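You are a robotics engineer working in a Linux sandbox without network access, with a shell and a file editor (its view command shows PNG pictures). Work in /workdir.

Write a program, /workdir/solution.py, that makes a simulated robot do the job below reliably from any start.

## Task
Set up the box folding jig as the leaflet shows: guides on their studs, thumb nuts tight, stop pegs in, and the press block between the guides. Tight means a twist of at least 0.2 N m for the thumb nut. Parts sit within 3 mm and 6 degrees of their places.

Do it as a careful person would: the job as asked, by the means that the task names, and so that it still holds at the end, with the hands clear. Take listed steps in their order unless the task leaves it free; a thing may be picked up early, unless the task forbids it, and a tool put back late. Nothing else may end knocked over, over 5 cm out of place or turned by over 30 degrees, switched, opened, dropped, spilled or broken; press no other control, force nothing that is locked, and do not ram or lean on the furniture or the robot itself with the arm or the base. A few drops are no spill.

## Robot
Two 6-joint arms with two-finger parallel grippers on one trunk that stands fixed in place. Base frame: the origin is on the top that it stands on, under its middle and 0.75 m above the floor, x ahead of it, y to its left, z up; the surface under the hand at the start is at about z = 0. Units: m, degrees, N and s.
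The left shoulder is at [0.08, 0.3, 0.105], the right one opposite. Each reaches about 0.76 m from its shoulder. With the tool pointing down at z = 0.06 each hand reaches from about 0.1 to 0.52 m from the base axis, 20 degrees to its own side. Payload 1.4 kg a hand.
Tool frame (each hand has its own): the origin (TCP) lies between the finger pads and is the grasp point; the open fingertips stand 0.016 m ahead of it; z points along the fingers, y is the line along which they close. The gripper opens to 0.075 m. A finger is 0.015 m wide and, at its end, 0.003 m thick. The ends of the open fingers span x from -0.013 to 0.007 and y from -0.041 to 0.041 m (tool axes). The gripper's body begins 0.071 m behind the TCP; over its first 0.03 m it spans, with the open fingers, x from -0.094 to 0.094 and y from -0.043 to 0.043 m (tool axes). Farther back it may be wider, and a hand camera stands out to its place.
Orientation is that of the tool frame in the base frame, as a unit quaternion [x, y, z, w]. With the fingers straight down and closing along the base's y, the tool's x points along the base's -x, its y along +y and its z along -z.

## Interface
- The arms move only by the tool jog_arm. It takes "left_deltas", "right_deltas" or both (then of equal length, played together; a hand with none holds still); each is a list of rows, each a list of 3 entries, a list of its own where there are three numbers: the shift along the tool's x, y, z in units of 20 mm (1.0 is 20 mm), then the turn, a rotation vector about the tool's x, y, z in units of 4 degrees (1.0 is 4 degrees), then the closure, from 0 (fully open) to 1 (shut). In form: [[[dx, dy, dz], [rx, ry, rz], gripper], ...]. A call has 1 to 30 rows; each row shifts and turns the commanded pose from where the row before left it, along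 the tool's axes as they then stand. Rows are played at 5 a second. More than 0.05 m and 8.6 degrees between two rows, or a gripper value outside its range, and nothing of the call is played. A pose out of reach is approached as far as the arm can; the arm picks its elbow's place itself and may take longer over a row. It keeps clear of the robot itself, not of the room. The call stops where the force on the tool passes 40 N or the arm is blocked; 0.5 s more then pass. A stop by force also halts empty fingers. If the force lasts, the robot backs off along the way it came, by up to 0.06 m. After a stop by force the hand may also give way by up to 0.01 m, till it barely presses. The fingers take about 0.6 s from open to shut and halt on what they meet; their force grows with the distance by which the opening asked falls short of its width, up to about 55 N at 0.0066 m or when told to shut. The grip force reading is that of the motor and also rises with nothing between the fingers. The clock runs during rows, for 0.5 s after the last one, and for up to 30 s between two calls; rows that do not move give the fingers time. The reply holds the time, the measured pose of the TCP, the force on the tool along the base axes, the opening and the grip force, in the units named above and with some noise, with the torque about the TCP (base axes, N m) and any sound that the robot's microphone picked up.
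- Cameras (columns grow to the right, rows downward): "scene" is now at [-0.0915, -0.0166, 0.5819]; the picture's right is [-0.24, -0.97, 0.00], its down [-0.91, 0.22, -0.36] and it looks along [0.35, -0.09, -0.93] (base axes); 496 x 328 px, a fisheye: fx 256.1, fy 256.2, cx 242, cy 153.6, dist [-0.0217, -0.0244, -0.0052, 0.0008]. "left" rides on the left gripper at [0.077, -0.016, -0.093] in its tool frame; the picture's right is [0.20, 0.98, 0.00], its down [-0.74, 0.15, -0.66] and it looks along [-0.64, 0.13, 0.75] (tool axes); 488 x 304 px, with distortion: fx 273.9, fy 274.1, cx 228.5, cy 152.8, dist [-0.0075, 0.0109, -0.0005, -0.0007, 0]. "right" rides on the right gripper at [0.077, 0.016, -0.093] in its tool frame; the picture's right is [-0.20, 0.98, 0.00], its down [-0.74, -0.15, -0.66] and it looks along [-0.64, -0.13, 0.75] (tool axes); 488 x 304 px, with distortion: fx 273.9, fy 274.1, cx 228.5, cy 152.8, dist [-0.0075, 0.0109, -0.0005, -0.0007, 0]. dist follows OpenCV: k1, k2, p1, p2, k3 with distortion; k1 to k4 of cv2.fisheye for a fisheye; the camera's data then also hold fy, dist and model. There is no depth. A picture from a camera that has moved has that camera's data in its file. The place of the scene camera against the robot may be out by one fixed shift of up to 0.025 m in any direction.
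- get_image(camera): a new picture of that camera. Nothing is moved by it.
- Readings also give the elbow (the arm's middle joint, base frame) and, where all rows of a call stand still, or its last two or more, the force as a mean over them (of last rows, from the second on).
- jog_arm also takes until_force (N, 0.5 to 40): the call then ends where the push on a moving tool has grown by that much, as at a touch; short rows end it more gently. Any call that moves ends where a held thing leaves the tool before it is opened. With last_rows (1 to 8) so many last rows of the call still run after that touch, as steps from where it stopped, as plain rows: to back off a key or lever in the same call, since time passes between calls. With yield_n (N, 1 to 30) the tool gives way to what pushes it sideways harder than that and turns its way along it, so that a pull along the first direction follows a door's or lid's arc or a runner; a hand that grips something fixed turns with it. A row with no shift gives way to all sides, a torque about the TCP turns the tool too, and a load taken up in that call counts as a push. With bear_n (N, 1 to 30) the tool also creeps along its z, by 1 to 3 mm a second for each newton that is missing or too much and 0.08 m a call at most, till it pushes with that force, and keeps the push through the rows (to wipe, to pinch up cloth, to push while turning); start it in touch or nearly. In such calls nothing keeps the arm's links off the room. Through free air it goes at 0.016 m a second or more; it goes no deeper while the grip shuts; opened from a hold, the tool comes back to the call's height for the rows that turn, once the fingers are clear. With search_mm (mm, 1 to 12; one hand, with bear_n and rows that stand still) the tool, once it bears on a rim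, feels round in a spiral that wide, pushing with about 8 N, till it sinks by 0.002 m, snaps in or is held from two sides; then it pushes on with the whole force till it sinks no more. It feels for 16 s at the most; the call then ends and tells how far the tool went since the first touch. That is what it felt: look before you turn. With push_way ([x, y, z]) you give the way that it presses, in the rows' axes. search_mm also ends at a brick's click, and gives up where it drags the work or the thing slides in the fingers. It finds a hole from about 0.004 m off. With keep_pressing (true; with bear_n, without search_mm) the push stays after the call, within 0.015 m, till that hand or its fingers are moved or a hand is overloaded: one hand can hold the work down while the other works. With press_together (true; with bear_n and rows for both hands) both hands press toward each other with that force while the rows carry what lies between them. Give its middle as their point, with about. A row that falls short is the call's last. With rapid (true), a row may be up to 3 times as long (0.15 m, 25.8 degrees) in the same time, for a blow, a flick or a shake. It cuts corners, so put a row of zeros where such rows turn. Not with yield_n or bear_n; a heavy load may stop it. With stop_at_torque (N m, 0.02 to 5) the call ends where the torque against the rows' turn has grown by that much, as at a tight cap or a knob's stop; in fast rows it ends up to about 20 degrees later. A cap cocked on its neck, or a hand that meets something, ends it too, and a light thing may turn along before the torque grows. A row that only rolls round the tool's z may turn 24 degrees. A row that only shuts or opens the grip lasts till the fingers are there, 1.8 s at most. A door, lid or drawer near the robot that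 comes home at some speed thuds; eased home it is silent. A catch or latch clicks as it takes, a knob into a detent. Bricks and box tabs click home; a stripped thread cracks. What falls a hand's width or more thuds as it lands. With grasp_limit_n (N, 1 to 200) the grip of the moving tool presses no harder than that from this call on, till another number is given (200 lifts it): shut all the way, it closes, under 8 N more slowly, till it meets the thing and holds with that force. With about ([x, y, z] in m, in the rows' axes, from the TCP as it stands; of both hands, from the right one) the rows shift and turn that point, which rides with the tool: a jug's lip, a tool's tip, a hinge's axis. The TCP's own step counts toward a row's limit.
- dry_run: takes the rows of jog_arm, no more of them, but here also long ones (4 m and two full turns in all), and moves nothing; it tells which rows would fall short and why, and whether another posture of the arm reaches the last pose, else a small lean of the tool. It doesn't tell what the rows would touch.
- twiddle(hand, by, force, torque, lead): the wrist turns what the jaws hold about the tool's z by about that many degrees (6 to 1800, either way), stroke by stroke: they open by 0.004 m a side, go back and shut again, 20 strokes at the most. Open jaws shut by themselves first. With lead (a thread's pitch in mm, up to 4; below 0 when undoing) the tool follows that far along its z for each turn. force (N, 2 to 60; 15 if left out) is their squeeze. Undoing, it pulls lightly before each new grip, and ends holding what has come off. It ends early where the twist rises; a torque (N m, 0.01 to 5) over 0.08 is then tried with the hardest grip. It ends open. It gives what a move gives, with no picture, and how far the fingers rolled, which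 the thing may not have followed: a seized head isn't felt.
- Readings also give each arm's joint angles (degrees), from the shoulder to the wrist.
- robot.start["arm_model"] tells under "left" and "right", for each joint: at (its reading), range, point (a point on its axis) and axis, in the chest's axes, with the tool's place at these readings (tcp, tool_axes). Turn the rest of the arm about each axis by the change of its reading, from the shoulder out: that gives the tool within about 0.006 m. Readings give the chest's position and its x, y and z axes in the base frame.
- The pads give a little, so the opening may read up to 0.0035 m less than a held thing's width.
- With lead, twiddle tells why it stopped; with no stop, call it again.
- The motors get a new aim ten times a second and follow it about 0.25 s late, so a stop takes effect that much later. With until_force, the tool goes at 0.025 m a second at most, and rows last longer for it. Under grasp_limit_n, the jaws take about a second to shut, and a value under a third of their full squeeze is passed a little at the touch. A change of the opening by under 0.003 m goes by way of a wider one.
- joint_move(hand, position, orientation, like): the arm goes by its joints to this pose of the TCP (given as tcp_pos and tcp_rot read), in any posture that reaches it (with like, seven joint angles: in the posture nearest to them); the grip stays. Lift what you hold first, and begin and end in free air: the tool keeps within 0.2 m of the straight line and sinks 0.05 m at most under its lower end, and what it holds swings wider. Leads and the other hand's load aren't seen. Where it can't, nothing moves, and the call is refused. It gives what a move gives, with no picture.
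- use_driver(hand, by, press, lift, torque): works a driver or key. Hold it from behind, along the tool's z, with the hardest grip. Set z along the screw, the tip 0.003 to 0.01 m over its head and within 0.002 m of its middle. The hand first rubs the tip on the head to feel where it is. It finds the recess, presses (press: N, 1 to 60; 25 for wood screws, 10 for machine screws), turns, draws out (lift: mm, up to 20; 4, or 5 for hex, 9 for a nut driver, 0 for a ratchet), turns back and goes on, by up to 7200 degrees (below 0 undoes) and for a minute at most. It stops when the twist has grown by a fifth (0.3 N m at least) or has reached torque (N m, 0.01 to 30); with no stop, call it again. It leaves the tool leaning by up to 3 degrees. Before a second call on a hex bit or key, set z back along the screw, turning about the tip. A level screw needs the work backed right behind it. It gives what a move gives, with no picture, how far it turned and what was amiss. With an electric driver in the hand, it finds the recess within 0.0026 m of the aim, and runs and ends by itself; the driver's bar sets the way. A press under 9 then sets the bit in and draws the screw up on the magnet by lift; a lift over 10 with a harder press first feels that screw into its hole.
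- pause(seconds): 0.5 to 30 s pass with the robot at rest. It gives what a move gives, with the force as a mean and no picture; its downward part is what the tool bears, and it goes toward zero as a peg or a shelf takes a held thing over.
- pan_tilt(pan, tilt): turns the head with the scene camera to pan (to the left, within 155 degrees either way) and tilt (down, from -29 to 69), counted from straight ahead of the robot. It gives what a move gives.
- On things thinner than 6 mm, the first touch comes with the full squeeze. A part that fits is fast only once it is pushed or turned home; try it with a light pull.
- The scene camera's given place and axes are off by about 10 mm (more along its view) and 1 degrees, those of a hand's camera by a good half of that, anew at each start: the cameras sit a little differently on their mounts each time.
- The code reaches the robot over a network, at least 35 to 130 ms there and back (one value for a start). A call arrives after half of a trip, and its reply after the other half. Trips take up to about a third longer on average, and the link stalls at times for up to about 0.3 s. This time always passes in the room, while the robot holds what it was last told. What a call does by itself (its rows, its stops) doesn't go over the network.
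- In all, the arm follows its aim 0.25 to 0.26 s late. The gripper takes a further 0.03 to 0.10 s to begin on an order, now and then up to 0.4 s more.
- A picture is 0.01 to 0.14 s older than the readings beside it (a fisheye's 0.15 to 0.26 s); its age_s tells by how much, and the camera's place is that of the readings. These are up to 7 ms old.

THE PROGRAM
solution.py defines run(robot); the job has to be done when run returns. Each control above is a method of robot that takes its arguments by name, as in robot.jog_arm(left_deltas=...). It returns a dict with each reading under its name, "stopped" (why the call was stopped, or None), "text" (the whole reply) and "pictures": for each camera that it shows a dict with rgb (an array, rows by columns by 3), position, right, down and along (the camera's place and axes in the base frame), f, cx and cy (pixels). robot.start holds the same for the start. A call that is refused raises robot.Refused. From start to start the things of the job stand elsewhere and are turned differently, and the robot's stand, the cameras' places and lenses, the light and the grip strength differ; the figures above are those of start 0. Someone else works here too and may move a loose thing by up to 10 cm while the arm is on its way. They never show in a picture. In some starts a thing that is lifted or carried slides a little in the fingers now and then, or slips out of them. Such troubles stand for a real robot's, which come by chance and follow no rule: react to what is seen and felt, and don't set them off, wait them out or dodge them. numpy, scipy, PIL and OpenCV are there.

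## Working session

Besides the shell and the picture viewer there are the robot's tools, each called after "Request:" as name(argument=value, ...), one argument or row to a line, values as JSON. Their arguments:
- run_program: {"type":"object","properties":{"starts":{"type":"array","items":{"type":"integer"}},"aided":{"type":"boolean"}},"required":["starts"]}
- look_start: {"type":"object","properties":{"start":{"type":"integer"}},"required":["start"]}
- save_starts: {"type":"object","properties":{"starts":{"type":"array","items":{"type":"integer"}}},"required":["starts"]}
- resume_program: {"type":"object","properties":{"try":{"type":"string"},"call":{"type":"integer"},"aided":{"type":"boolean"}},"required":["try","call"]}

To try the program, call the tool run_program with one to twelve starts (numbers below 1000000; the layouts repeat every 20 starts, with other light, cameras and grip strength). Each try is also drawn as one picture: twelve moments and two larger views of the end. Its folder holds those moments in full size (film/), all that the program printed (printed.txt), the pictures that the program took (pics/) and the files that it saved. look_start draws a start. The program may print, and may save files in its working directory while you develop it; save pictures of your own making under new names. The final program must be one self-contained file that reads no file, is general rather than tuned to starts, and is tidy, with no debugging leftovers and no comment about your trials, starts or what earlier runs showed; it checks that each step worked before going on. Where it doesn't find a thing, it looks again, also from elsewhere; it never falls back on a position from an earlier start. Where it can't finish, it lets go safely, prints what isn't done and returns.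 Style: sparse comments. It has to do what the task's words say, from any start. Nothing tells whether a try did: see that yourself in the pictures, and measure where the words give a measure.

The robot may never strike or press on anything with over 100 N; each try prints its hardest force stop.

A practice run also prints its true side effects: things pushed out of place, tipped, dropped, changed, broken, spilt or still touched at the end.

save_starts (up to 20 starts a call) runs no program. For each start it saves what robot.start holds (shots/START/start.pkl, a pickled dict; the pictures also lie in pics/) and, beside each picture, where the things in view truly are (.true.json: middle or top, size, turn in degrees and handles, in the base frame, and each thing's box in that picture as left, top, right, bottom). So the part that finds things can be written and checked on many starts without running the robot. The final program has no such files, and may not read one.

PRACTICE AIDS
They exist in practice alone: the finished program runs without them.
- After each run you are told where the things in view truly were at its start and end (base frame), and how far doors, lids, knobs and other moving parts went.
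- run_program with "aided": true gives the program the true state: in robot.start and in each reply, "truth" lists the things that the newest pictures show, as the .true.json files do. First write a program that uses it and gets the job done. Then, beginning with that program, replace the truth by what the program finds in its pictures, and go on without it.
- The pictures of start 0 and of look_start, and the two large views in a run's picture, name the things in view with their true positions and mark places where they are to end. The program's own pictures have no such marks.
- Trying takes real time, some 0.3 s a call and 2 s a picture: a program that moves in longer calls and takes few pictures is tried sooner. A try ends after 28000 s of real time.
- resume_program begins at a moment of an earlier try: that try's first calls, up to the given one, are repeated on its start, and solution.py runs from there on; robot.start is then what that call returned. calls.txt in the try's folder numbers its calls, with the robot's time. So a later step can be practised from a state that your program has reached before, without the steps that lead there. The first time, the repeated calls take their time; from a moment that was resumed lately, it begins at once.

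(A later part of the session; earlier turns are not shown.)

View /tmp/m0.png

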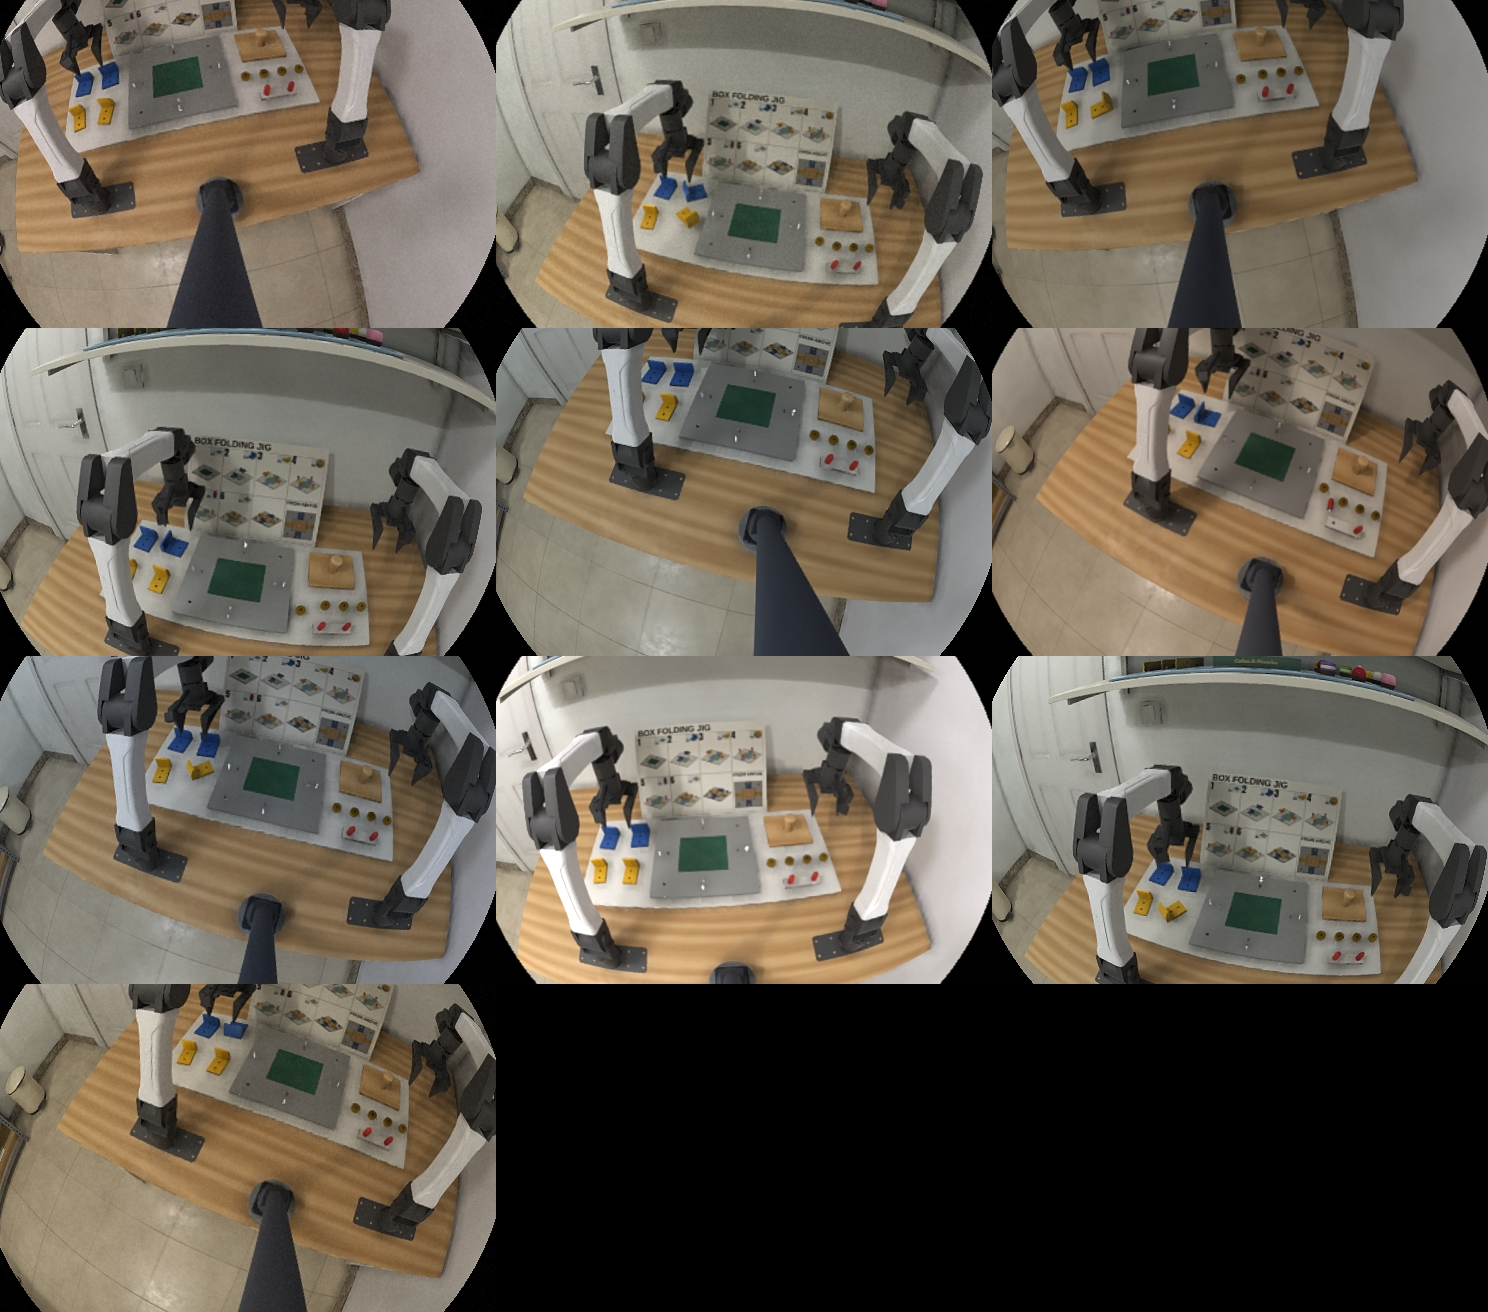

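View /tmp/m1.png

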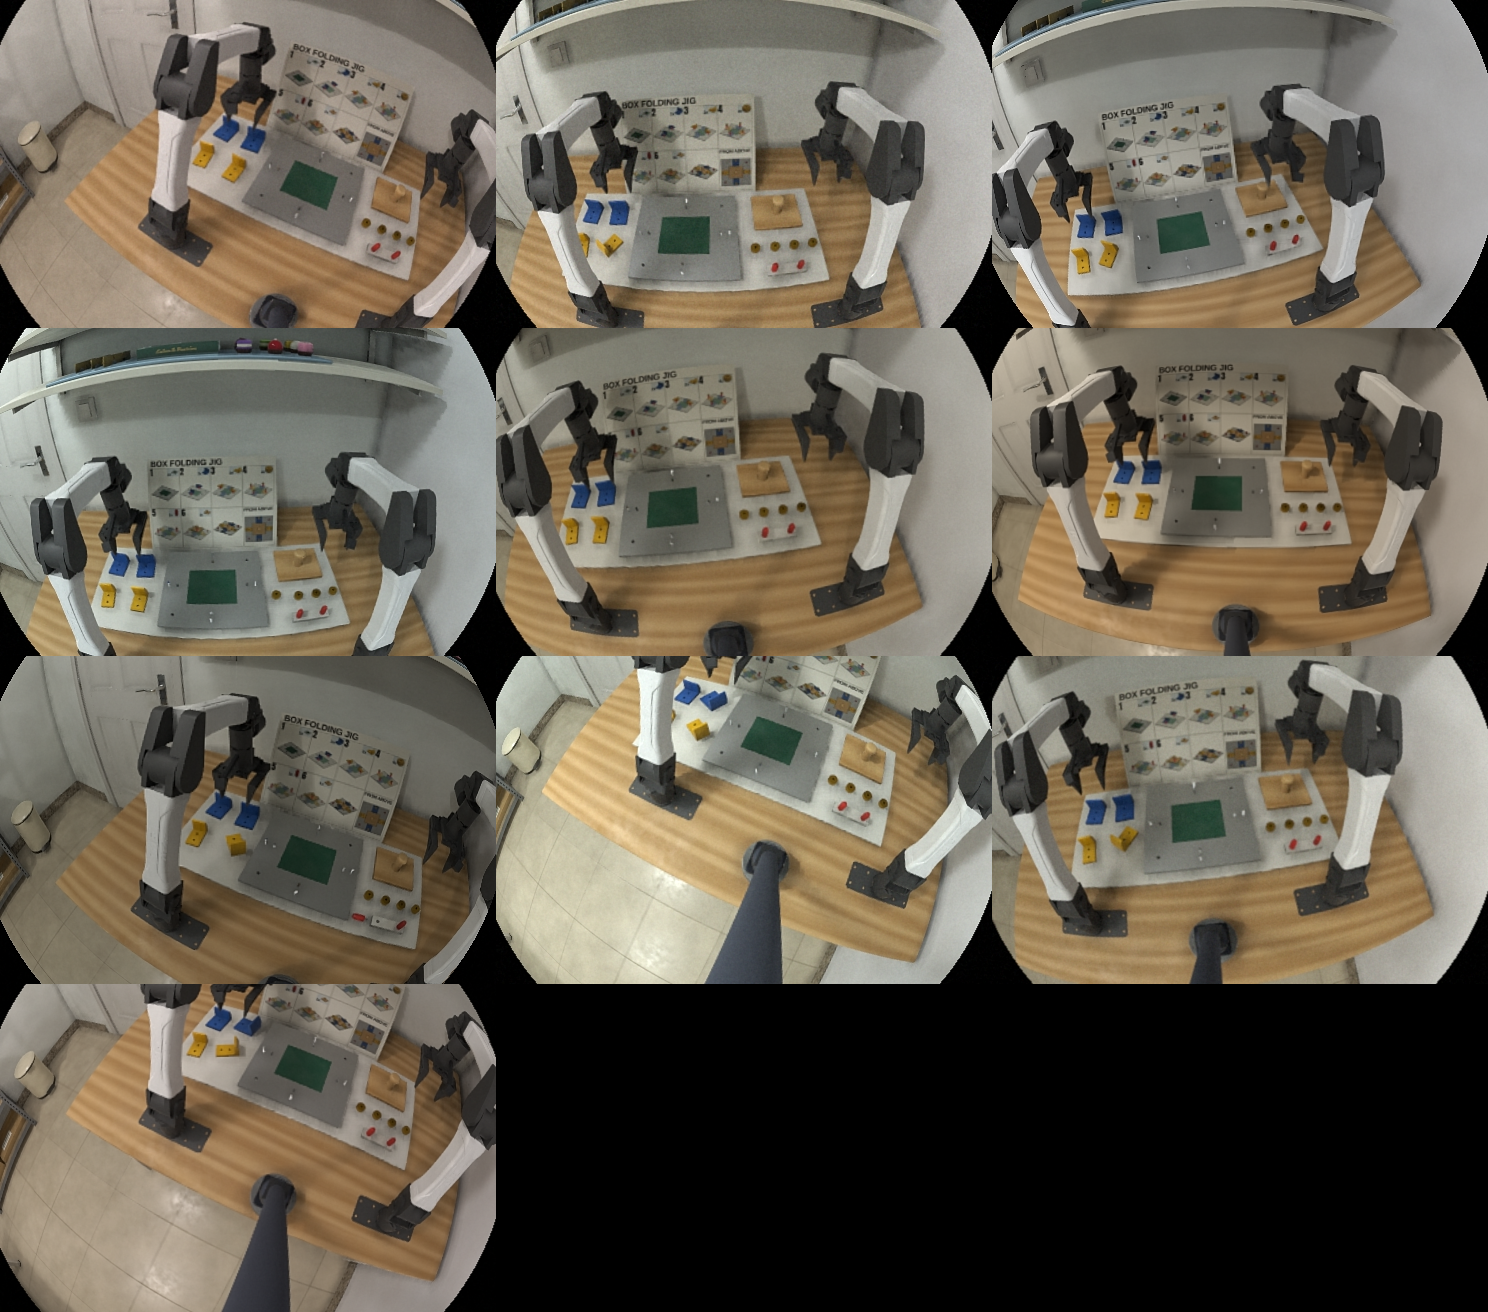

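```bash
cd /workdir; python3 -c "
import json,pickle,glob,numpy as np
for s in range(20):
    T={}
    for c in ['scene','left','right']:
        for t in json.load(open(f'shots/{s}/pics/000_{c}.true.json'))['things']:
            T[(t['name'],tuple(t['centre']))]=t
    P=[t for t in T.values() if t['name']=='jig plate'][0]['centre']
    print('==',s,P)
    for n in ['blue guide','yellow guide','stop peg','thumb nut']:
        print('   ',n,[(round((t['centre'][0]-P[0])*1000),round((t['centre'][1]-P[1])*1000),t['yaw'],t['tilt']) for t in T.values() if t['name']==n])
"
```

```text
== 0 [0.365, 0.055, 0.025]
    blue guide [(68, 211, -86.0, 0), (68, 308, -96.0, 0)]
    yellow guide [(-62, 217, -103.0, 0), (-57, 312, -83.0, 0)]
    stop peg [(-115, -227, 90.0, 0), (-115, -293, 90.0, 0)]
    thumb nut [(-48, -187, 90.0, 0), (-48, -239, 90.0, 0), (-48, -291, 90.0, 0), (-48, -343, 90.0, 0)]
== 1 [0.365, 0.055, 0.025]
    blue guide [(79, 208, 32.0, 0), (68, 308, -96.0, 0)]
    yellow guide [(-19, 199, 144.0, 0), (-57, 312, -83.0, 0)]
    stop peg [(-115, -227, 90.0, 0), (-115, -293, 90.0, 0)]
    thumb nut [(-36, -188, -136.0, 0), (-48, -239, 90.0, 0), (-48, -291, 90.0, 0), (-48, -343, 90.0, 0)]
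== 2 [0.365, 0.055, 0.025]
    blue guide [(69, 224, -82.0, 0), (68, 308, -96.0, 0)]
    yellow guide [(-56, 209, -168.0, 0), (-57, 312, -83.0, 0)]
    stop peg [(-115, -227, 90.0, 0), (-115, -293, 90.0, 0)]
    thumb nut [(-55, -178, 11.0, 0), (-48, -239, 90.0, 0), (-48, -291, 90.0, 0), (-48, -343, 90.0, 0)]
== 3 [0.315, 0.105, 0.025]
    blue guide [(73, 209, -6.0, 0), (68, 308, -96.0, 0)]
    yellow guide [(-57, 209, -93.0, 0), (-57, 312, -83.0, 0)]
    stop peg [(-115, -227, 90.0, 0), (-115, -293, 90.0, 0)]
    thumb nut [(-68, -174, -145.0, 0), (-48, -239, 90.0, 0), (-48, -291, 90.0, 0), (-48, -343, 90.0, 0)]
== 4 [0.315, 0.105, 0.025]
    blue guide [(68, 211, -86.0, 0), (68, 308, -96.0, 0)]
    yellow guide [(-57, 209, -93.0, 0)]
    stop peg [(-115, -227, 90.0, 0), (-115, -293, 90.0, 0)]
    thumb nut [(-48, -187, 90.0, 0), (-48, -239, 90.0, 0), (-48, -291, 90.0, 0), (-48, -343, 90.0, 0)]
== 5 [0.315, 0.105, 0.025]
    blue guide [(65, 213, 6.0, 0), (68, 308, -96.0, 0)]
    yellow guide [(-57, 209, -93.0, 0)]
    stop peg [(-69, -207, 95.0, 90), (-115, -293, 90.0, 0)]
    thumb nut [(-29, -177, -105.0, 0), (-48, -239, 90.0, 0), (-48, -291, 90.0, 0), (-48, -343, 90.0, 0)]
== 6 [0.365, 0.055, 0.025]
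    blue guide [(68, 211, -86.0, 0), (68, 308, -96.0, 0)]
    yellow guide [(-22, 202, 42.0, 0), (-57, 312, -83.0, 0)]
    stop peg [(-115, -227, 90.0, 0), (-115, -293, 90.0, 0)]
    thumb nut [(-48, -187, 90.0, 0), (-48, -239, 90.0, 0), (-48, -291, 90.0, 0), (-48, -343, 90.0, 0)]
== 7 [0.365, 0.055, 0.025]
    blue guide [(73, 200, -87.0, 0), (68, 308, -96.0, 0)]
    yellow guide [(-57, 209, -93.0, 0), (-57, 312, -83.0, 0)]
    stop peg [(-115, -227, 90.0, 0), (-115, -293, 90.0, 0)]
    thumb nut [(-48, -187, 90.0, 0), (-48, -239, 90.0, 0), (-48, -291, 90.0, 0), (-48, -343, 90.0, 0)]
== 8 [0.365, 0.055, 0.025]
    blue guide [(68, 211, -86.0, 0), (68, 308, -96.0, 0)]
    yellow guide [(-50, 219, 55.0, 0), (-57, 312, -83.0, 0)]
    stop peg [(-115, -227, 90.0, 0), (-115, -293, 90.0, 0)]
    thumb nut [(-48, -187, 90.0, 0), (-48, -239, 90.0, 0), (-48, -291, 90.0, 0), (-48, -343, 90.0, 0)]
== 9 [0.365, 0.055, 0.025]
    blue guide [(95, 220, 93.0, 0), (68, 308, -96.0, 0)]
    yellow guide [(-57, 209, -93.0, 0), (-57, 312, -83.0, 0)]
    stop peg [(-115, -227, 90.0, 0), (-115, -293, 90.0, 0)]
    thumb nut [(-48, -187, 90.0, 0), (-48, -239, 90.0, 0), (-48, -291, 90.0, 0), (-48, -343, 90.0, 0)]
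== 10 [0.365, 0.055, 0.025]
    blue guide [(68, 211, -86.0, 0), (68, 308, -96.0, 0)]
    yellow guide [(-57, 209, -93.0, 0), (-57, 312, -83.0, 0)]
    stop peg [(-115, -227, 90.0, 0), (-115, -293, 90.0, 0)]
    thumb nut [(-48, -187, 90.0, 0), (-48, -239, 90.0, 0), (-48, -291, 90.0, 0), (-48, -343, 90.0, 0)]
== 11 [0.315, 0.105, 0.025]
    blue guide [(68, 211, -86.0, 0), (68, 308, -96.0, 0)]
    yellow guide [(-40, 214, 54.0, 0), (-57, 312, -83.0, 0)]
    stop peg [(-115, -227, 90.0, 0), (-115, -293, 90.0, 0)]
    thumb nut [(-48, -187, 90.0, 0), (-48, -239, 90.0, 0), (-48, -291, 90.0, 0), (-48, -343, 90.0, 0)]
== 12 [0.365, 0.005, 0.025]
    blue guide [(68, 211, -86.0, 0), (68, 308, -96.0, 0)]
    yellow guide [(-41, 225, -112.0, 0), (-57, 312, -83.0, 0)]
    stop peg [(-115, -227, 90.0, 0), (-115, -293, 90.0, 0)]
    thumb nut [(-48, -187, 90.0, 0), (-48, -239, 90.0, 0), (-48, -291, 90.0, 0), (-48, -343, 90.0, 0)]
== 13 [0.365, 0.055, 0.025]
    blue guide [(68, 211, -86.0, 0), (68, 308, -96.0, 0)]
    yellow guide [(-57, 209, -93.0, 0), (-57, 312, -83.0, 0)]
    stop peg [(-115, -227, 90.0, 0), (-115, -293, 90.0, 0)]
    thumb nut [(-38, -177, -75.0, 0), (-48, -239, 90.0, 0), (-48, -291, 90.0, 0), (-48, -343, 90.0, 0)]
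== 14 [0.365, 0.105, 0.025]
    blue guide [(68, 211, -86.0, 0), (68, 308, -96.0, 0)]
    yellow guide [(-57, 209, -93.0, 0), (-57, 312, -83.0, 0)]
    stop peg [(-115, -227, 90.0, 0), (-115, -293, 90.0, 0)]
    thumb nut [(-48, -187, 90.0, 0), (-48, -239, 90.0, 0), (-48, -291, 90.0, 0), (-48, -343, 90.0, 0)]
== 15 [0.365, 0.055, 0.025]
    blue guide [(68, 211, -86.0, 0), (68, 308, -96.0, 0)]
    yellow guide [(-57, 209, -93.0, 0), (-57, 312, -83.0, 0)]
    stop peg [(-115, -227, 90.0, 0), (-115, -293, 90.0, 0)]
    thumb nut [(-48, -187, 90.0, 0), (-48, -239, 90.0, 0), (-48, -291, 90.0, 0), (-48, -343, 90.0, 0)]
== 16 [0.365, 0.055, 0.025]
    blue guide [(68, 211, -86.0, 0), (68, 308, -96.0, 0)]
    yellow guide [(-35, 199, 131.0, 0), (-57, 312, -83.0, 0)]
    stop peg [(-117, -176, 1.0, 90), (-115, -293, 90.0, 0)]
    thumb nut [(-48, -187, 90.0, 0), (-48, -239, 90.0, 0), (-48, -291, 90.0, 0), (-48, -343, 90.0, 0)]
== 17 [0.315, 0.105, 0.025]
    blue guide [(73, 218, 152.0, 0), (68, 308, -96.0, 0)]
    yellow guide [(-47, 205, 147.0, 0), (-57, 312, -83.0, 0)]
    stop peg [(-115, -227, 90.0, 0), (-115, -293, 90.0, 0)]
    thumb nut [(-48, -187, 90.0, 0), (-48, -239, 90.0, 0), (-48, -291, 90.0, 0), (-48, -343, 90.0, 0)]
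== 18 [0.315, 0.005, 0.025]
    blue guide [(68, 211, -86.0, 0), (68, 308, -96.0, 0)]
    yellow guide [(-27, 200, 57.0, 0), (-57, 312, -83.0, 0)]
    stop peg [(-115, -227, 90.0, 0), (-115, -293, 90.0, 0)]
    thumb nut [(-48, -187, 90.0, 0), (-48, -239, 90.0, 0), (-48, -291, 90.0, 0), (-48, -343, 90.0, 0)]
== 19 [0.365, 0.055, 0.025]
    blue guide [(83, 213, 172.0, 0), (68, 308, -96.0, 0)]
    yellow guide [(-33, 223, -153.0, 0), (-57, 312, -83.0, 0)]
    stop peg [(-115, -227, 90.0, 0), (-115, -293, 90.0, 0)]
    thumb nut [(-48, -187, 90.0, 0), (-48, -239, 90.0, 0), (-48, -291, 90.0, 0), (-48, -343, 90.0, 0)]
```

```bash
cd /workdir; cat > solution.py <<'E'
import numpy as np, os, pickle, time
from scipy.spatial.transform import Rotation as Ro
DOWN=np.diag([-1.,1,-1])
LOG=[]
def run(robot):
    print(os.getcwd(), os.listdir('.'), os.path.exists('/workdir/shots'))
    st=dict(robot.start)
    def pose(h): return np.array(st[h+'_tcp_pos']), Ro.from_quat(st[h+'_tcp_rot']).as_matrix()
    def move(h,p,R,g=0.0):
        p0,R0=pose(h)
        rv=Ro.from_matrix(R0.T@R).as_rotvec()
        n=int(max(2,np.ceil(np.linalg.norm(p-p0)/0.025),np.ceil(np.degrees(np.linalg.norm(rv))/6)))
        rows=[];Rc=R0
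        for i in range(n):
            rows.append([list(Rc.T@(p-p0)/n/0.02),list(np.degrees(rv)/n/4),g])
            Rc=Rc@Ro.from_rotvec(rv/n).as_matrix()
        r=robot.jog_arm(**{h+'_deltas':rows})
        st.update(r)
        p1,R1=pose(h)
        print(h,'aim',p,'err mm',np.round((p1-p)*1000,1),'deg',np.round(np.degrees(Ro.from_matrix(R1@R.T).as_rotvec()),2),r['stopped'],list(r.get('pictures',{})), r['time_s'])
        return r
    def pic(c):
        r=robot.get_image(camera=c); LOG.append(r); return r
    r=robot.pan_tilt(pan=5,tilt=50); print(r['text'], r.keys())
    pic('scene')
    tilt=lambda a: Ro.from_euler('y',-a,degrees=True).as_matrix()@DOWN
    r=move('left',np.array([0.40,0.29,0.2]),DOWN); print(r['text'])
    r=move('left',np.array([0.40,0.29,0.2]),DOWN)
    r=robot.jog_arm(left_deltas=[[[0,0,0],[0,0,0],0]]*2); st.update(r); print(pose('left')[0])
    r=robot.jog_arm(left_deltas=[[[0,0,0],[0,0,0],0]]*2); st.update(r); print(pose('left')[0])
    for y in (0.2,0.1,0.0,-0.1):
        for x,z in ((0.52,0.26),(0.47,0.17)):
            move('left',np.array([x,y,z]),tilt(10))
            r=pic('left')
    print(r['text'])
    for x,y,z in ((0.33,0.05,0.16),(0.25,0.05,0.12),(0.25,0.15,0.1),(0.38,0.15,0.1),(0.38,-0.03,0.1),(0.25,-0.03,0.1),(0.27,0.3,0.12)):
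        move('left',np.array([x,y,z]),DOWN); pic('left')
    for x,y,z in ((0.3,-0.2,0.16),(0.25,-0.2,0.1),(0.30,-0.19,0.06)):
        move('right',np.array([x,y,z]),DOWN); pic('right')
    pickle.dump(LOG,open('log.pkl','wb'))
E
```

```text
(no output)
```

Request:
run_program(
  starts=[15],
  aided=true,
)

```text
start 15: the program ran to its end; ended at 31 s after 42 calls; force stops 0; side effects: none; picture: runs/003_start15/film.png
truly, at the start (base frame, m): blue guide middle [0.433, 0.266, 0.03], turned -86.0 degrees; blue guide middle [0.433, 0.363, 0.03], turned -96.0 degrees; yellow guide middle [0.308, 0.264, 0.03], turned -93.0 degrees; yellow guide middle [0.308, 0.367, 0.03], turned -83.0 degrees; stop peg middle [0.25, -0.172, 0.032], turned 90.0 degrees; stop peg middle [0.25, -0.238, 0.032], turned 90.0 degrees; wooden press block middle [0.435, -0.205, 0.041], turned -90.0 degrees; thumb nut middle [0.317, -0.132, 0.016], turned 90.0 degrees; thumb nut middle [0.317, -0.184, 0.016], turned 90.0 degrees; thumb nut middle [0.317, -0.236, 0.016], turned 90.0 degrees; thumb nut middle [0.317, -0.288, 0.016], turned 90.0 degrees; jig plate middle [0.365, 0.055, 0.025], turned -90.0 degrees; white parts board middle [0.365, 0.055, 0.01], turned -90.0 degrees; jig leaflet middle [0.622, 0.055, 0.133], turned -90.0 degrees
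truly, at the end (base frame, m): blue guide middle [0.433, 0.266, 0.03], turned -86.0 degrees; blue guide middle [0.433, 0.363, 0.03], turned -96.0 degrees; yellow guide middle [0.308, 0.264, 0.03], turned -93.0 degrees; yellow guide middle [0.308, 0.367, 0.03], turned -83.0 degrees; stop peg middle [0.25, -0.172, 0.032], turned 90.0 degrees; stop peg middle [0.25, -0.238, 0.032], turned 90.0 degrees; wooden press block middle [0.435, -0.205, 0.041], turned -90.0 degrees; thumb nut middle [0.317, -0.132, 0.016], turned 90.0 degrees; thumb nut middle [0.317, -0.184, 0.016], turned 90.0 degrees; thumb nut middle [0.317, -0.236, 0.016], turned 90.0 degrees; thumb nut middle [0.317, -0.288, 0.016], turned 90.0 degrees; white parts board middle [0.365, 0.055, 0.01], turned -90.0 degrees; jig plate middle [0.365, 0.055, 0.025], turned -90.0 degrees; jig leaflet middle [0.622, 0.055, 0.133], turned -90.0 degrees
0.0
left_joint angles: [0.7, 24.9, 0.0, 67.1, 85.9, 88.7, 1.0]
left_elbow: [0.1911, 0.298, 0.3443]
left hand out of reach, approached as far as the arm can: row 2 (row 2: joint 4 at its end (1 is at the shoulder); short by 0.004 m and 0.0 degrees)
right_tcp_pos: [0.3995, -0.2922, 0.1221]
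right_tcp_rot: [0.002, 1.0, 0.01, -0.004]
right_wrist_force: [0.3, -0.6, -0.1]
right_torque: [-0.03, 0.01, -0.04]
right_width: 0.0752
right_grip_force: 0.0
right_joint angles: [0.6, 25.6, 0.0, 73.9, 81.0, 88.8, 0.9]
right_elbow: [0.1942, -0.2981, 0.343]
left joints allow a turn about the tool's z of: [120.0, -120.0]
chest position: [-0.0001, 0.0001, 0.1049]
chest axes: [[1.0, 0.0, 0.0], [0.0, 1.0, 0.0], [0.0, 0.0, 1.0]]
head pan, tilt: [5.0, 49.9]
left aim [0.4  0.29 0.2 ] err mm [ -0.5   1.2 -45.3] deg [-1.26 -1.26  0.23] None [] 2.9
[0.3995 0.2912 0.1547]
[0.3996 0.2912 0.1548]
left aim [0.52 0.2  0.26] err mm [-119.4   90.6 -104.4] deg [-1.28  8.51  0.12] None [] 5.6
left aim [0.47 0.2  0.17] err mm [-39.1  42.4  -6.6] deg [-1.41  4.04 -0.93] None [] 6.8
left aim [0.52 0.1  0.26] err mm [-86.5 141.9 -96.1] deg [-1.34  3.69 -0.46] None [] 7.7
left aim [0.47 0.1  0.17] err mm [-30.4 115.7  -7.4] deg [-1.07  2.78 -0.9 ] None [] 8.7
left aim [0.52 0.   0.26] err mm [-80.4 215.1 -97.3] deg [-1.12  2.78 -0.33] None [] 9.5
left aim [0.47 0.   0.17] err mm [-30.3 200.4  -7.7] deg [-1.2   2.55 -0.79] None [] 10.3
left aim [ 0.52 -0.1   0.26] err mm [-78.2 295.5 -96.5] deg [-1.21  1.85 -0.68] None [] 11.2
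left aim [ 0.47 -0.1   0.17] err mm [-30.7 284.   -7. ] deg [-1.23  1.98 -0.45] None [] 12.0
taken
left aim [0.33 0.05 0.16] err mm [ 64.2  63.3 -16.4] deg [-0.23 -3.21 -0.69] None [] 13.4
left aim [0.25 0.05 0.12] err mm [-4.2  4.4  3.3] deg [ 2.06  0.57 -0.11] None [] 15.5
left aim [0.25 0.15 0.1 ] err mm [-1.7 -1.3 -0.4] deg [ 0.8  -0.34  2.64] None [] 16.9
left aim [0.38 0.15 0.1 ] err mm [ 3.8 -5.5  4.4] deg [-1.83 -3.44 -0.46] None [] 18.7
left aim [ 0.38 -0.03  0.1 ] err mm [-1.8 53.9  3.3] deg [-1.26 -0.69 -1.83] None [] 20.6
left aim [ 0.25 -0.03  0.1 ] err mm [-0.2  0.1 -7.7] deg [ 2.29  2.63 -0.69] None [] 22.4
left aim [0.27 0.3  0.12] err mm [-4.1 -2.4 -4.4] deg [-0.8  -1.15  3.21] None [] 25.8
right aim [ 0.3  -0.2   0.16] err mm [ 8.5  3.7 -2.2] deg [ 1.49 -0.34  1.26] None [] 27.7
right aim [ 0.25 -0.2   0.1 ] err mm [-12.   -5.    3.9] deg [-1.03  2.98 -0.57] None [] 29.1
right aim [ 0.3  -0.19  0.06] err mm [-8.5  1.3  1.9] deg [-0.34 -0.34 -0.8 ] None [] 30.5
```

```bash
cd /workdir; ls -R runs/003_start15 | head -80; head -c 5000 runs/003_start15/printed.txt; cat runs/003_start15/calls.txt | cut -c1-200 | head -20
```

```text
runs/003_start15:
calls.txt
film
film.png
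log.pkl
pics
printed.txt
solution.py

runs/003_start15/film:
00_0s.png
01_1s.png
02_1s.png
03_7s.png
04_7s.png
05_12s.png
06_12s.png
07_19s.png
08_19s.png
09_26s.png
10_26s.png
11_31s.png

runs/003_start15/pics:
000_left.json
000_left.png
000_right.json
000_right.png
000_scene.json
000_scene.png
002_scene.json
002_scene.png
008_left.json
008_left.png
011_left.json
011_left.png
013_left.json
013_left.png
015_left.json
015_left.png
017_left.json
017_left.png
019_left.json
019_left.png
021_left.json
021_left.png
024_left.json
024_left.png
026_left.json
026_left.png
028_left.json
028_left.png
030_left.json
030_left.png
033_left.json
033_left.png
035_left.json
035_left.png
037_left.json
037_left.png
040_left.json
040_left.png
042_right.json
042_right.png
044_right.json
044_right.png
046_right.json
046_right.png
/workdir/runs/003_start15 ['.link', 'solution.py', 'printed.txt', 'pics'] True
time_s: 1.1
left_tcp_pos: [0.3993, 0.2918, 0.1148]
left_tcp_rot: [-0.003, 1.0, -0.011, 0.001]
left_wrist_force: [0.0, -0.2, 0.8]
left_torque: [-0.02, 0.0, 0.01]
left_width: 0.0752
left_grip_force: 0.0
left_joint angles: [0.6, 24.8, 0.0, 76.7, 78.4, 88.7, 1.0]
left_elbow: [0.1909, 0.299, 0.3448]
right_tcp_pos: [0.3995, -0.2922, 0.1221]
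right_tcp_rot: [0.002, 1.0, 0.01, -0.004]
right_wrist_force: [0.5, 0.2, -0.3]
right_torque: [-0.01, 0.01, 0.01]
right_width: 0.0752
right_grip_force: 0.1
right_joint angles: [0.6, 25.6, 0.0, 73.9, 81.0, 88.8, 0.9]
right_elbow: [0.1942, -0.2981, 0.343]
chest position: [-0.0001, 0.0001, 0.1049]
chest axes: [[1.0, 0.0, 0.0], [0.0, 1.0, 0.0], [0.0, 0.0, 1.0]]
head pan, tilt: [5.0, 49.9] dict_keys(['stopped', 'text', 'time_s', 'left_tcp_pos', 'left_tcp_rot', 'left_wrist_force', 'left_torque', 'left_width', 'left_grip_force', 'left_joint angles', 'left_elbow', 'right_tcp_pos', 'right_tcp_rot', 'right_wrist_force', 'right_torque', 'right_width', 'right_grip_force', 'right_joint angles', 'right_elbow', 'chest position', 'chest axes', 'head pan, tilt', 'truth', 'pictures'])
left aim [0.4  0.29 0.2 ] err mm [  3.1   0.9 -46. ] deg [-1.37 -2.06  0.34] None [] 2.1
time_s: 2.1
left_tcp_pos: [0.4031, 0.2909, 0.154]
left_tcp_rot: [-0.003, 1.0, -0.012, 0.018]
left_wrist_force: [-4.1, 0.3, -2.5]
left_torque: [-0.03, -0.06, 0.0]
left_width: 0.0752
left_grip_force: 0.0
left_joint angles: [0.7, 24.9, 0.0, 67.1, 85.9, 88.7, 1.0]
left_elbow: [0.1911, 0.298, 0.3443]
left hand out of reach, approached as far as the arm can: row 2 (row 2: joint 4 at its end (1 is at the shoulder); short by 0.004 m and 0.0 degrees)
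right_tcp_pos: [0.3995, -0.2922, 0.1221]
right_tcp_rot: [0.002, 1.0, 0.01, -0.004]
right_wrist_force: [0.3, -0.6, -0.1]
right_torque: [-0.03, 0.01, -0.04]
right_width: 0.0752
right_grip_force: 0.0
right_joint angles: [0.6, 25.6, 0.0, 73.9, 81.0, 88.8, 0.9]
right_elbow: [0.1942, -0.2981, 0.343]
left joints allow a turn about the tool's z of: [120.0, -120.0]
chest position: [-0.0001, 0.0001, 0.1049]
chest axes: [[1.0, 0.0, 0.0], [0.0, 1.0, 0.0], [0.0, 0.0, 1.0]]
head pan, tilt: [5.0, 49.9]
left aim [0.4  0.29 0.2 ] err mm [ -0.5   1.2 -45.3] deg [-1.26 -1.26  0.23] None [] 2.9
[0.3995 0.2912 0.1547]
[0.3996 0.2912 0.1548]
left aim [0.52 0.2  0.26] err mm [-119.4   90.6 -104.4] deg [-1.28  8.51  0.12] None [] 5.6
left aim [0.47 0.2  0.17] err mm [-39.1  42.4  -6.6] deg [-1.41  4.04 -0.93] None [] 6.8
left aim [0.52 0.1  0.26] err mm [-86.5 141.9 -96.1] deg [-1.34  3.69 -0.46] None [] 7.7
left aim [0.47 0.1  0.17] err mm [-30.4 115.7  -7.4] deg [-1.07  2.78 -0.9 ] None [] 8.7
left aim [0.52 0.   0.26] err mm [-80.4 215.1 -97.3] deg [-1.12  2.78 -0.33] None [] 9.5
left aim [0.47 0.   0.17] err mm [-30.3 200.4  -7.7] deg [-1.2   2.55 -0.79] None [] 10.3
left aim [ 0.52 -0.1   0.26] err mm [-78.2 295.5 -96.5] deg [-1.21  1.85 -0.68] None [] 11.2
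left aim [ 0.47 -0.1   0.17] err mm [-30.7 284.   -7. ] deg [-1.23  1.98 -0.45] None [] 12.0
taken
left aim [0.33 0.05 0.16] err mm [ 64.2  63.3 -16.4] deg [-0.23 -3.21 -0.69] None [] 13.4
left aim [0.25 0.05 0.12] err mm [-4.2  4.4  3.3] deg [ 2.06  0.57 -0.11] None [] 15.5
left aim [0.25 0.15 0.1 ] err mm [-1.7 -1.3 -0.4] deg [ 0.8  -0.34  2.64] None [] 16.9
left aim [0.38 0.15 0.1 ] err mm [ 3.8 -5.5  4.4] deg [-1.83 -3.44 -0.46] None [] 18.7
left aim [ 0.38 -0.03  0.1 ] err mm [-1.8 53.9  3.3] deg [-1.26 -0.69 -1.83] None [] 20.6
left aim [ 0.25 -0.03  0.1 ] err mm [-0.2  0.1 -7.7] deg [ 2.29  2.63 -0.69] None [] 22.4
left aim [0.27 0.3  0.12] err mm [-4.1 -2.4 -4.4] deg [-0.8  -1.15  3.21] None [] 25.8
right aim [ 0.3  -0.2   0.16] err mm [ 8.5  3.7 -2.2] deg [ 1.49 -0.34  1.26] None [] 27.7
right aim [ 0.25 -0.2   0.1 ] err mm [-12.   -5.    3.9] deg [-1.03  2.98 -0.57] None [] 29.1
right aim [ 0.3  -0.19  0.06] err mm [-8.5  1.3  1.9] deg [-0.34 -0.34 -0.8 ] None [] 30.5
1 1.1 s pan_tilt
2 1.2 s get_image
3 2.1 s jog_arm
4 2.9 s jog_arm
5 3.9 s jog_arm
6 4.8 s jog_arm
7 5.6 s jog_arm
8 5.7 s get_image
9 6.8 s jog_arm
10 6.9 s get_image
11 7.7 s jog_arm
12 7.7 s get_image
13 8.7 s jog_arm
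14 8.7 s get_image
15 9.5 s jog_arm
16 9.6 s get_image
17 10.3 s jog_arm
18 10.4 s get_image
19 11.2 s jog_arm
20 11.2 s get_image
```

View /workdir/runs/003_start15/film.png

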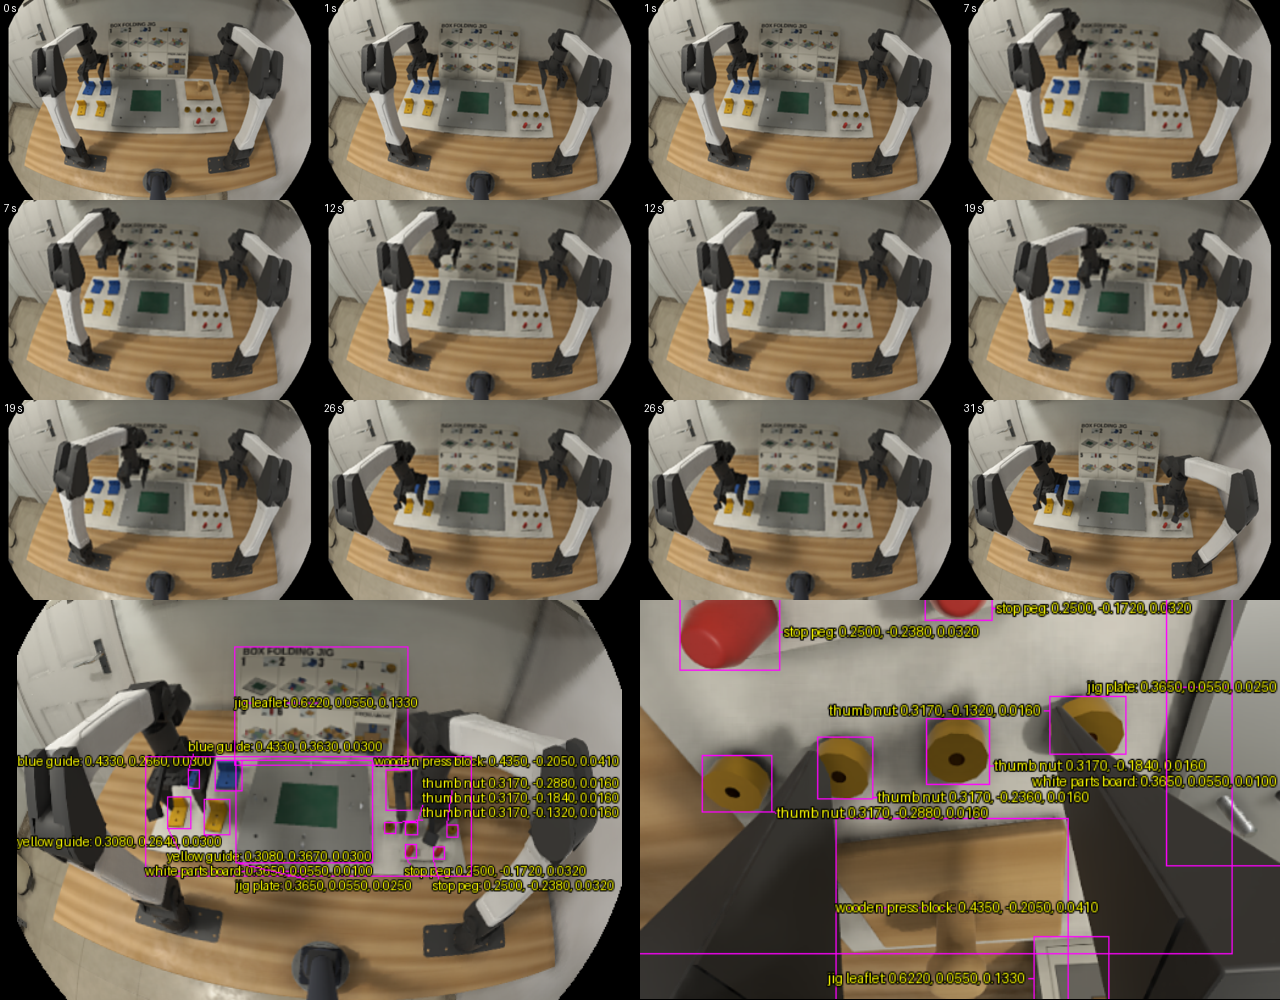

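```bash
cd /workdir; cat > /workdir/mont.py <<'E'
import sys,cv2,numpy as np
def mont(files,out,cols=3,scale=1.0,rot=False):
    ims=[]
    for f in files:
        im=cv2.imread(f) if isinstance(f,str) else f
        if rot: im=im[::-1,::-1]
        im=cv2.resize(im,None,fx=scale,fy=scale,interpolation=cv2.INTER_CUBIC)
        if isinstance(f,str): cv2.putText(im,f.split('/')[-1][:-4],(3,14),0,0.5,(255,0,255),1)
        ims.append(im)
    H=max(i.shape[0] for i in ims);W=max(i.shape[1] for i in ims)
    ims=[np.pad(i,((0,H-i.shape[0]),(0,W-i.shape[1]),(0,0))) for i in ims]
    while len(ims)%cols: ims.append(ims[0]*0)
    cv2.imwrite(out,np.vstack([np.hstack(ims[i:i+cols]) for i in range(0,len(ims),cols)]))
if __name__=='__main__':
    mont(sys.argv[5:],sys.argv[1],int(sys.argv[2]),float(sys.argv[3]),int(sys.argv[4]))
E
cd runs/003_start15/pics; python3 /workdir/mont.py /tmp/a.png 3 1 1 0{21,24,26,28,30,33,35,37,40}_left.png 04?_right.png
```

```text
(no output)
```

View /tmp/a.png

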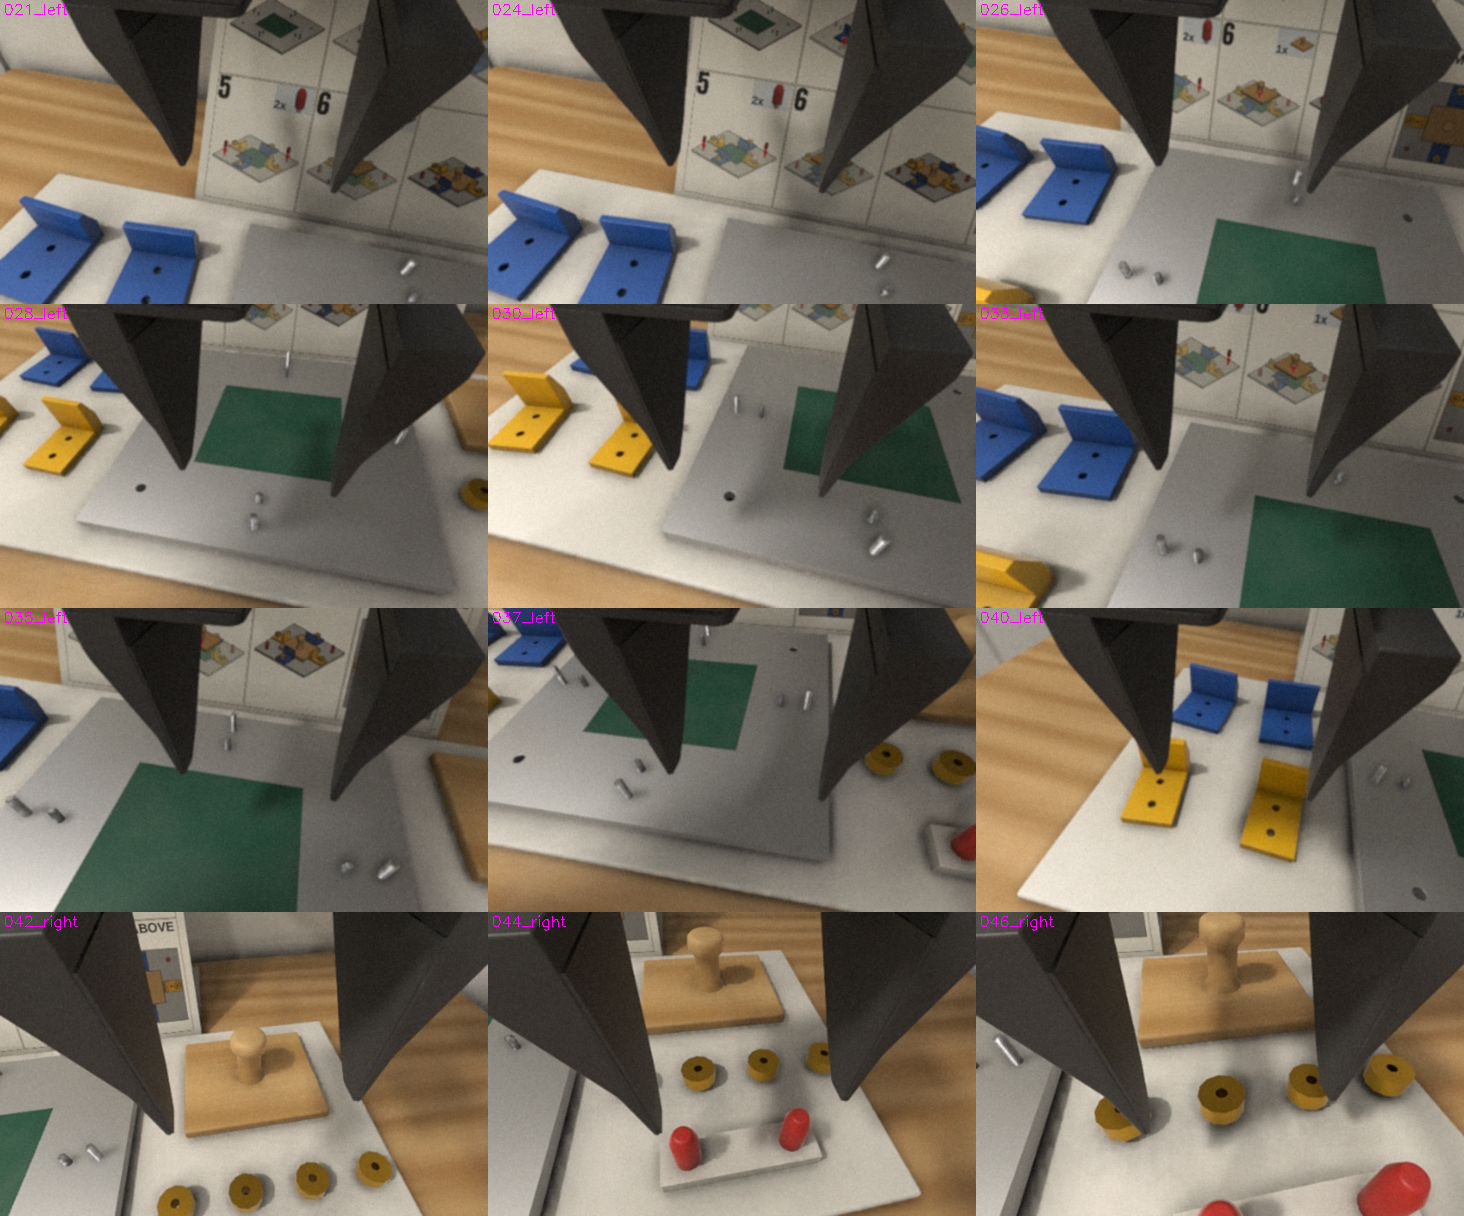

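```bash
cd /workdir; cat > kin.py <<'E'
import numpy as np, pickle
from scipy.spatial.transform import Rotation as Ro
DOWN=np.diag([-1.,1,-1])
def rot(v):
    return Ro.from_rotvec(v).as_matrix()
class Chain:
    def __init__(s,m,chest):
        k=[i for i in range(7) if np.any(m['axis'][i])]
        s.k=k
        s.at=np.radians(np.array(m['at'])[k]); s.rng=np.radians(np.array(m['range'])[k])
        s.pt=np.array(m['point'])[k]+chest; s.ax=np.array(m['axis'])[k]; s.ax/=np.linalg.norm(s.ax,axis=1)[:,None]
        s.tcp=np.array(m['tcp'])+chest; s.R=Ro.from_matrix(np.array(m['tool_axes']).T).as_matrix()
    def fk(s,q,jac=False):
        R=np.eye(3);t=np.zeros(3);P=[];A=[]
        for i in range(6):
            P.append(R@s.pt[i]+t);A.append(R@s.ax[i])
            Q=rot(s.ax[i]*(q[i]-s.at[i]))
            t=t+R@(s.pt[i]-Q@s.pt[i]);R=R@Q
        p=R@s.tcp+t;R=R@s.R
        if not jac: return p,R
        P=np.array(P);A=np.array(A)
        return p,R,np.vstack([np.cross(A,p-P).T,A.T]),P,A
    def ik(s,p,R,q=None,margin=0):
        if q is None:
            q=s.at.copy(); q[0]=np.arctan2(p[1]-s.pt[0][1],p[0]-s.pt[0][0])*s.ax[0][2]
        q=q.copy()
        for it in range(60):
            p1,R1,J,_,_=s.fk(q,True)
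            e=np.r_[p-p1,0.2*Ro.from_matrix(R@R1.T).as_rotvec()]
            if np.linalg.norm(e)<1e-5: break
            J[3:]*=0.2
            dq=np.linalg.solve(J.T@J+1e-5*np.eye(6),J.T@e)
            q=np.clip(q+dq*min(1,0.4/np.abs(dq).max()),s.rng[:,0]+margin,s.rng[:,1]-margin)
        return q,np.linalg.norm(e)
if __name__=='__main__':
    d=pickle.load(open('shots/15/start.pkl','rb'))
    C={h:Chain(d['arm_model'][h],np.array(d['chest position'])) for h in ('left','right')}
    L=pickle.load(open('runs/003_start15/log.pkl','rb'))
    for r in L:
        for h in C:
            q=np.radians(np.array(r[h+'_joint angles'])[C[h].k]); p,R=C[h].fk(q)
            print(h,np.round((p-r[h+'_tcp_pos'])*1000,1),np.round(np.degrees(Ro.from_matrix(R@Ro.from_quat(r[h+'_tcp_rot']).as_matrix().T).as_rotvec()),2),r[h+'_joint angles'],end=' | ')
        print()
    c=C['left']
    for tilt in (0,5,10,20,30,45):
      out=[]
      for z in (0.02,0.035,0.05,0.065,0.08,0.1,0.12,0.15):
        ok=[r for r in np.arange(0.08,0.75,0.005) if c.ik(np.array([0.06+r,0.3,z]),rot([0,-np.radians(tilt),0])@DOWN)[1]<1e-4]
        out.append((z,round(float(min(ok)),3),round(float(max(ok)),3)))
      print(tilt,out)
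E
python3 kin.py
```

```text
Traceback (most recent call last):
  File "/workdir/kin.py", line 41, in <module>
    q=np.radians(np.array(r[h+'_joint angles'])[C[h].k]); p,R=C[h].fk(q)
                          ~^^^^^^^^^^^^^^^^^^^
KeyError: 'left_joint angles'
```

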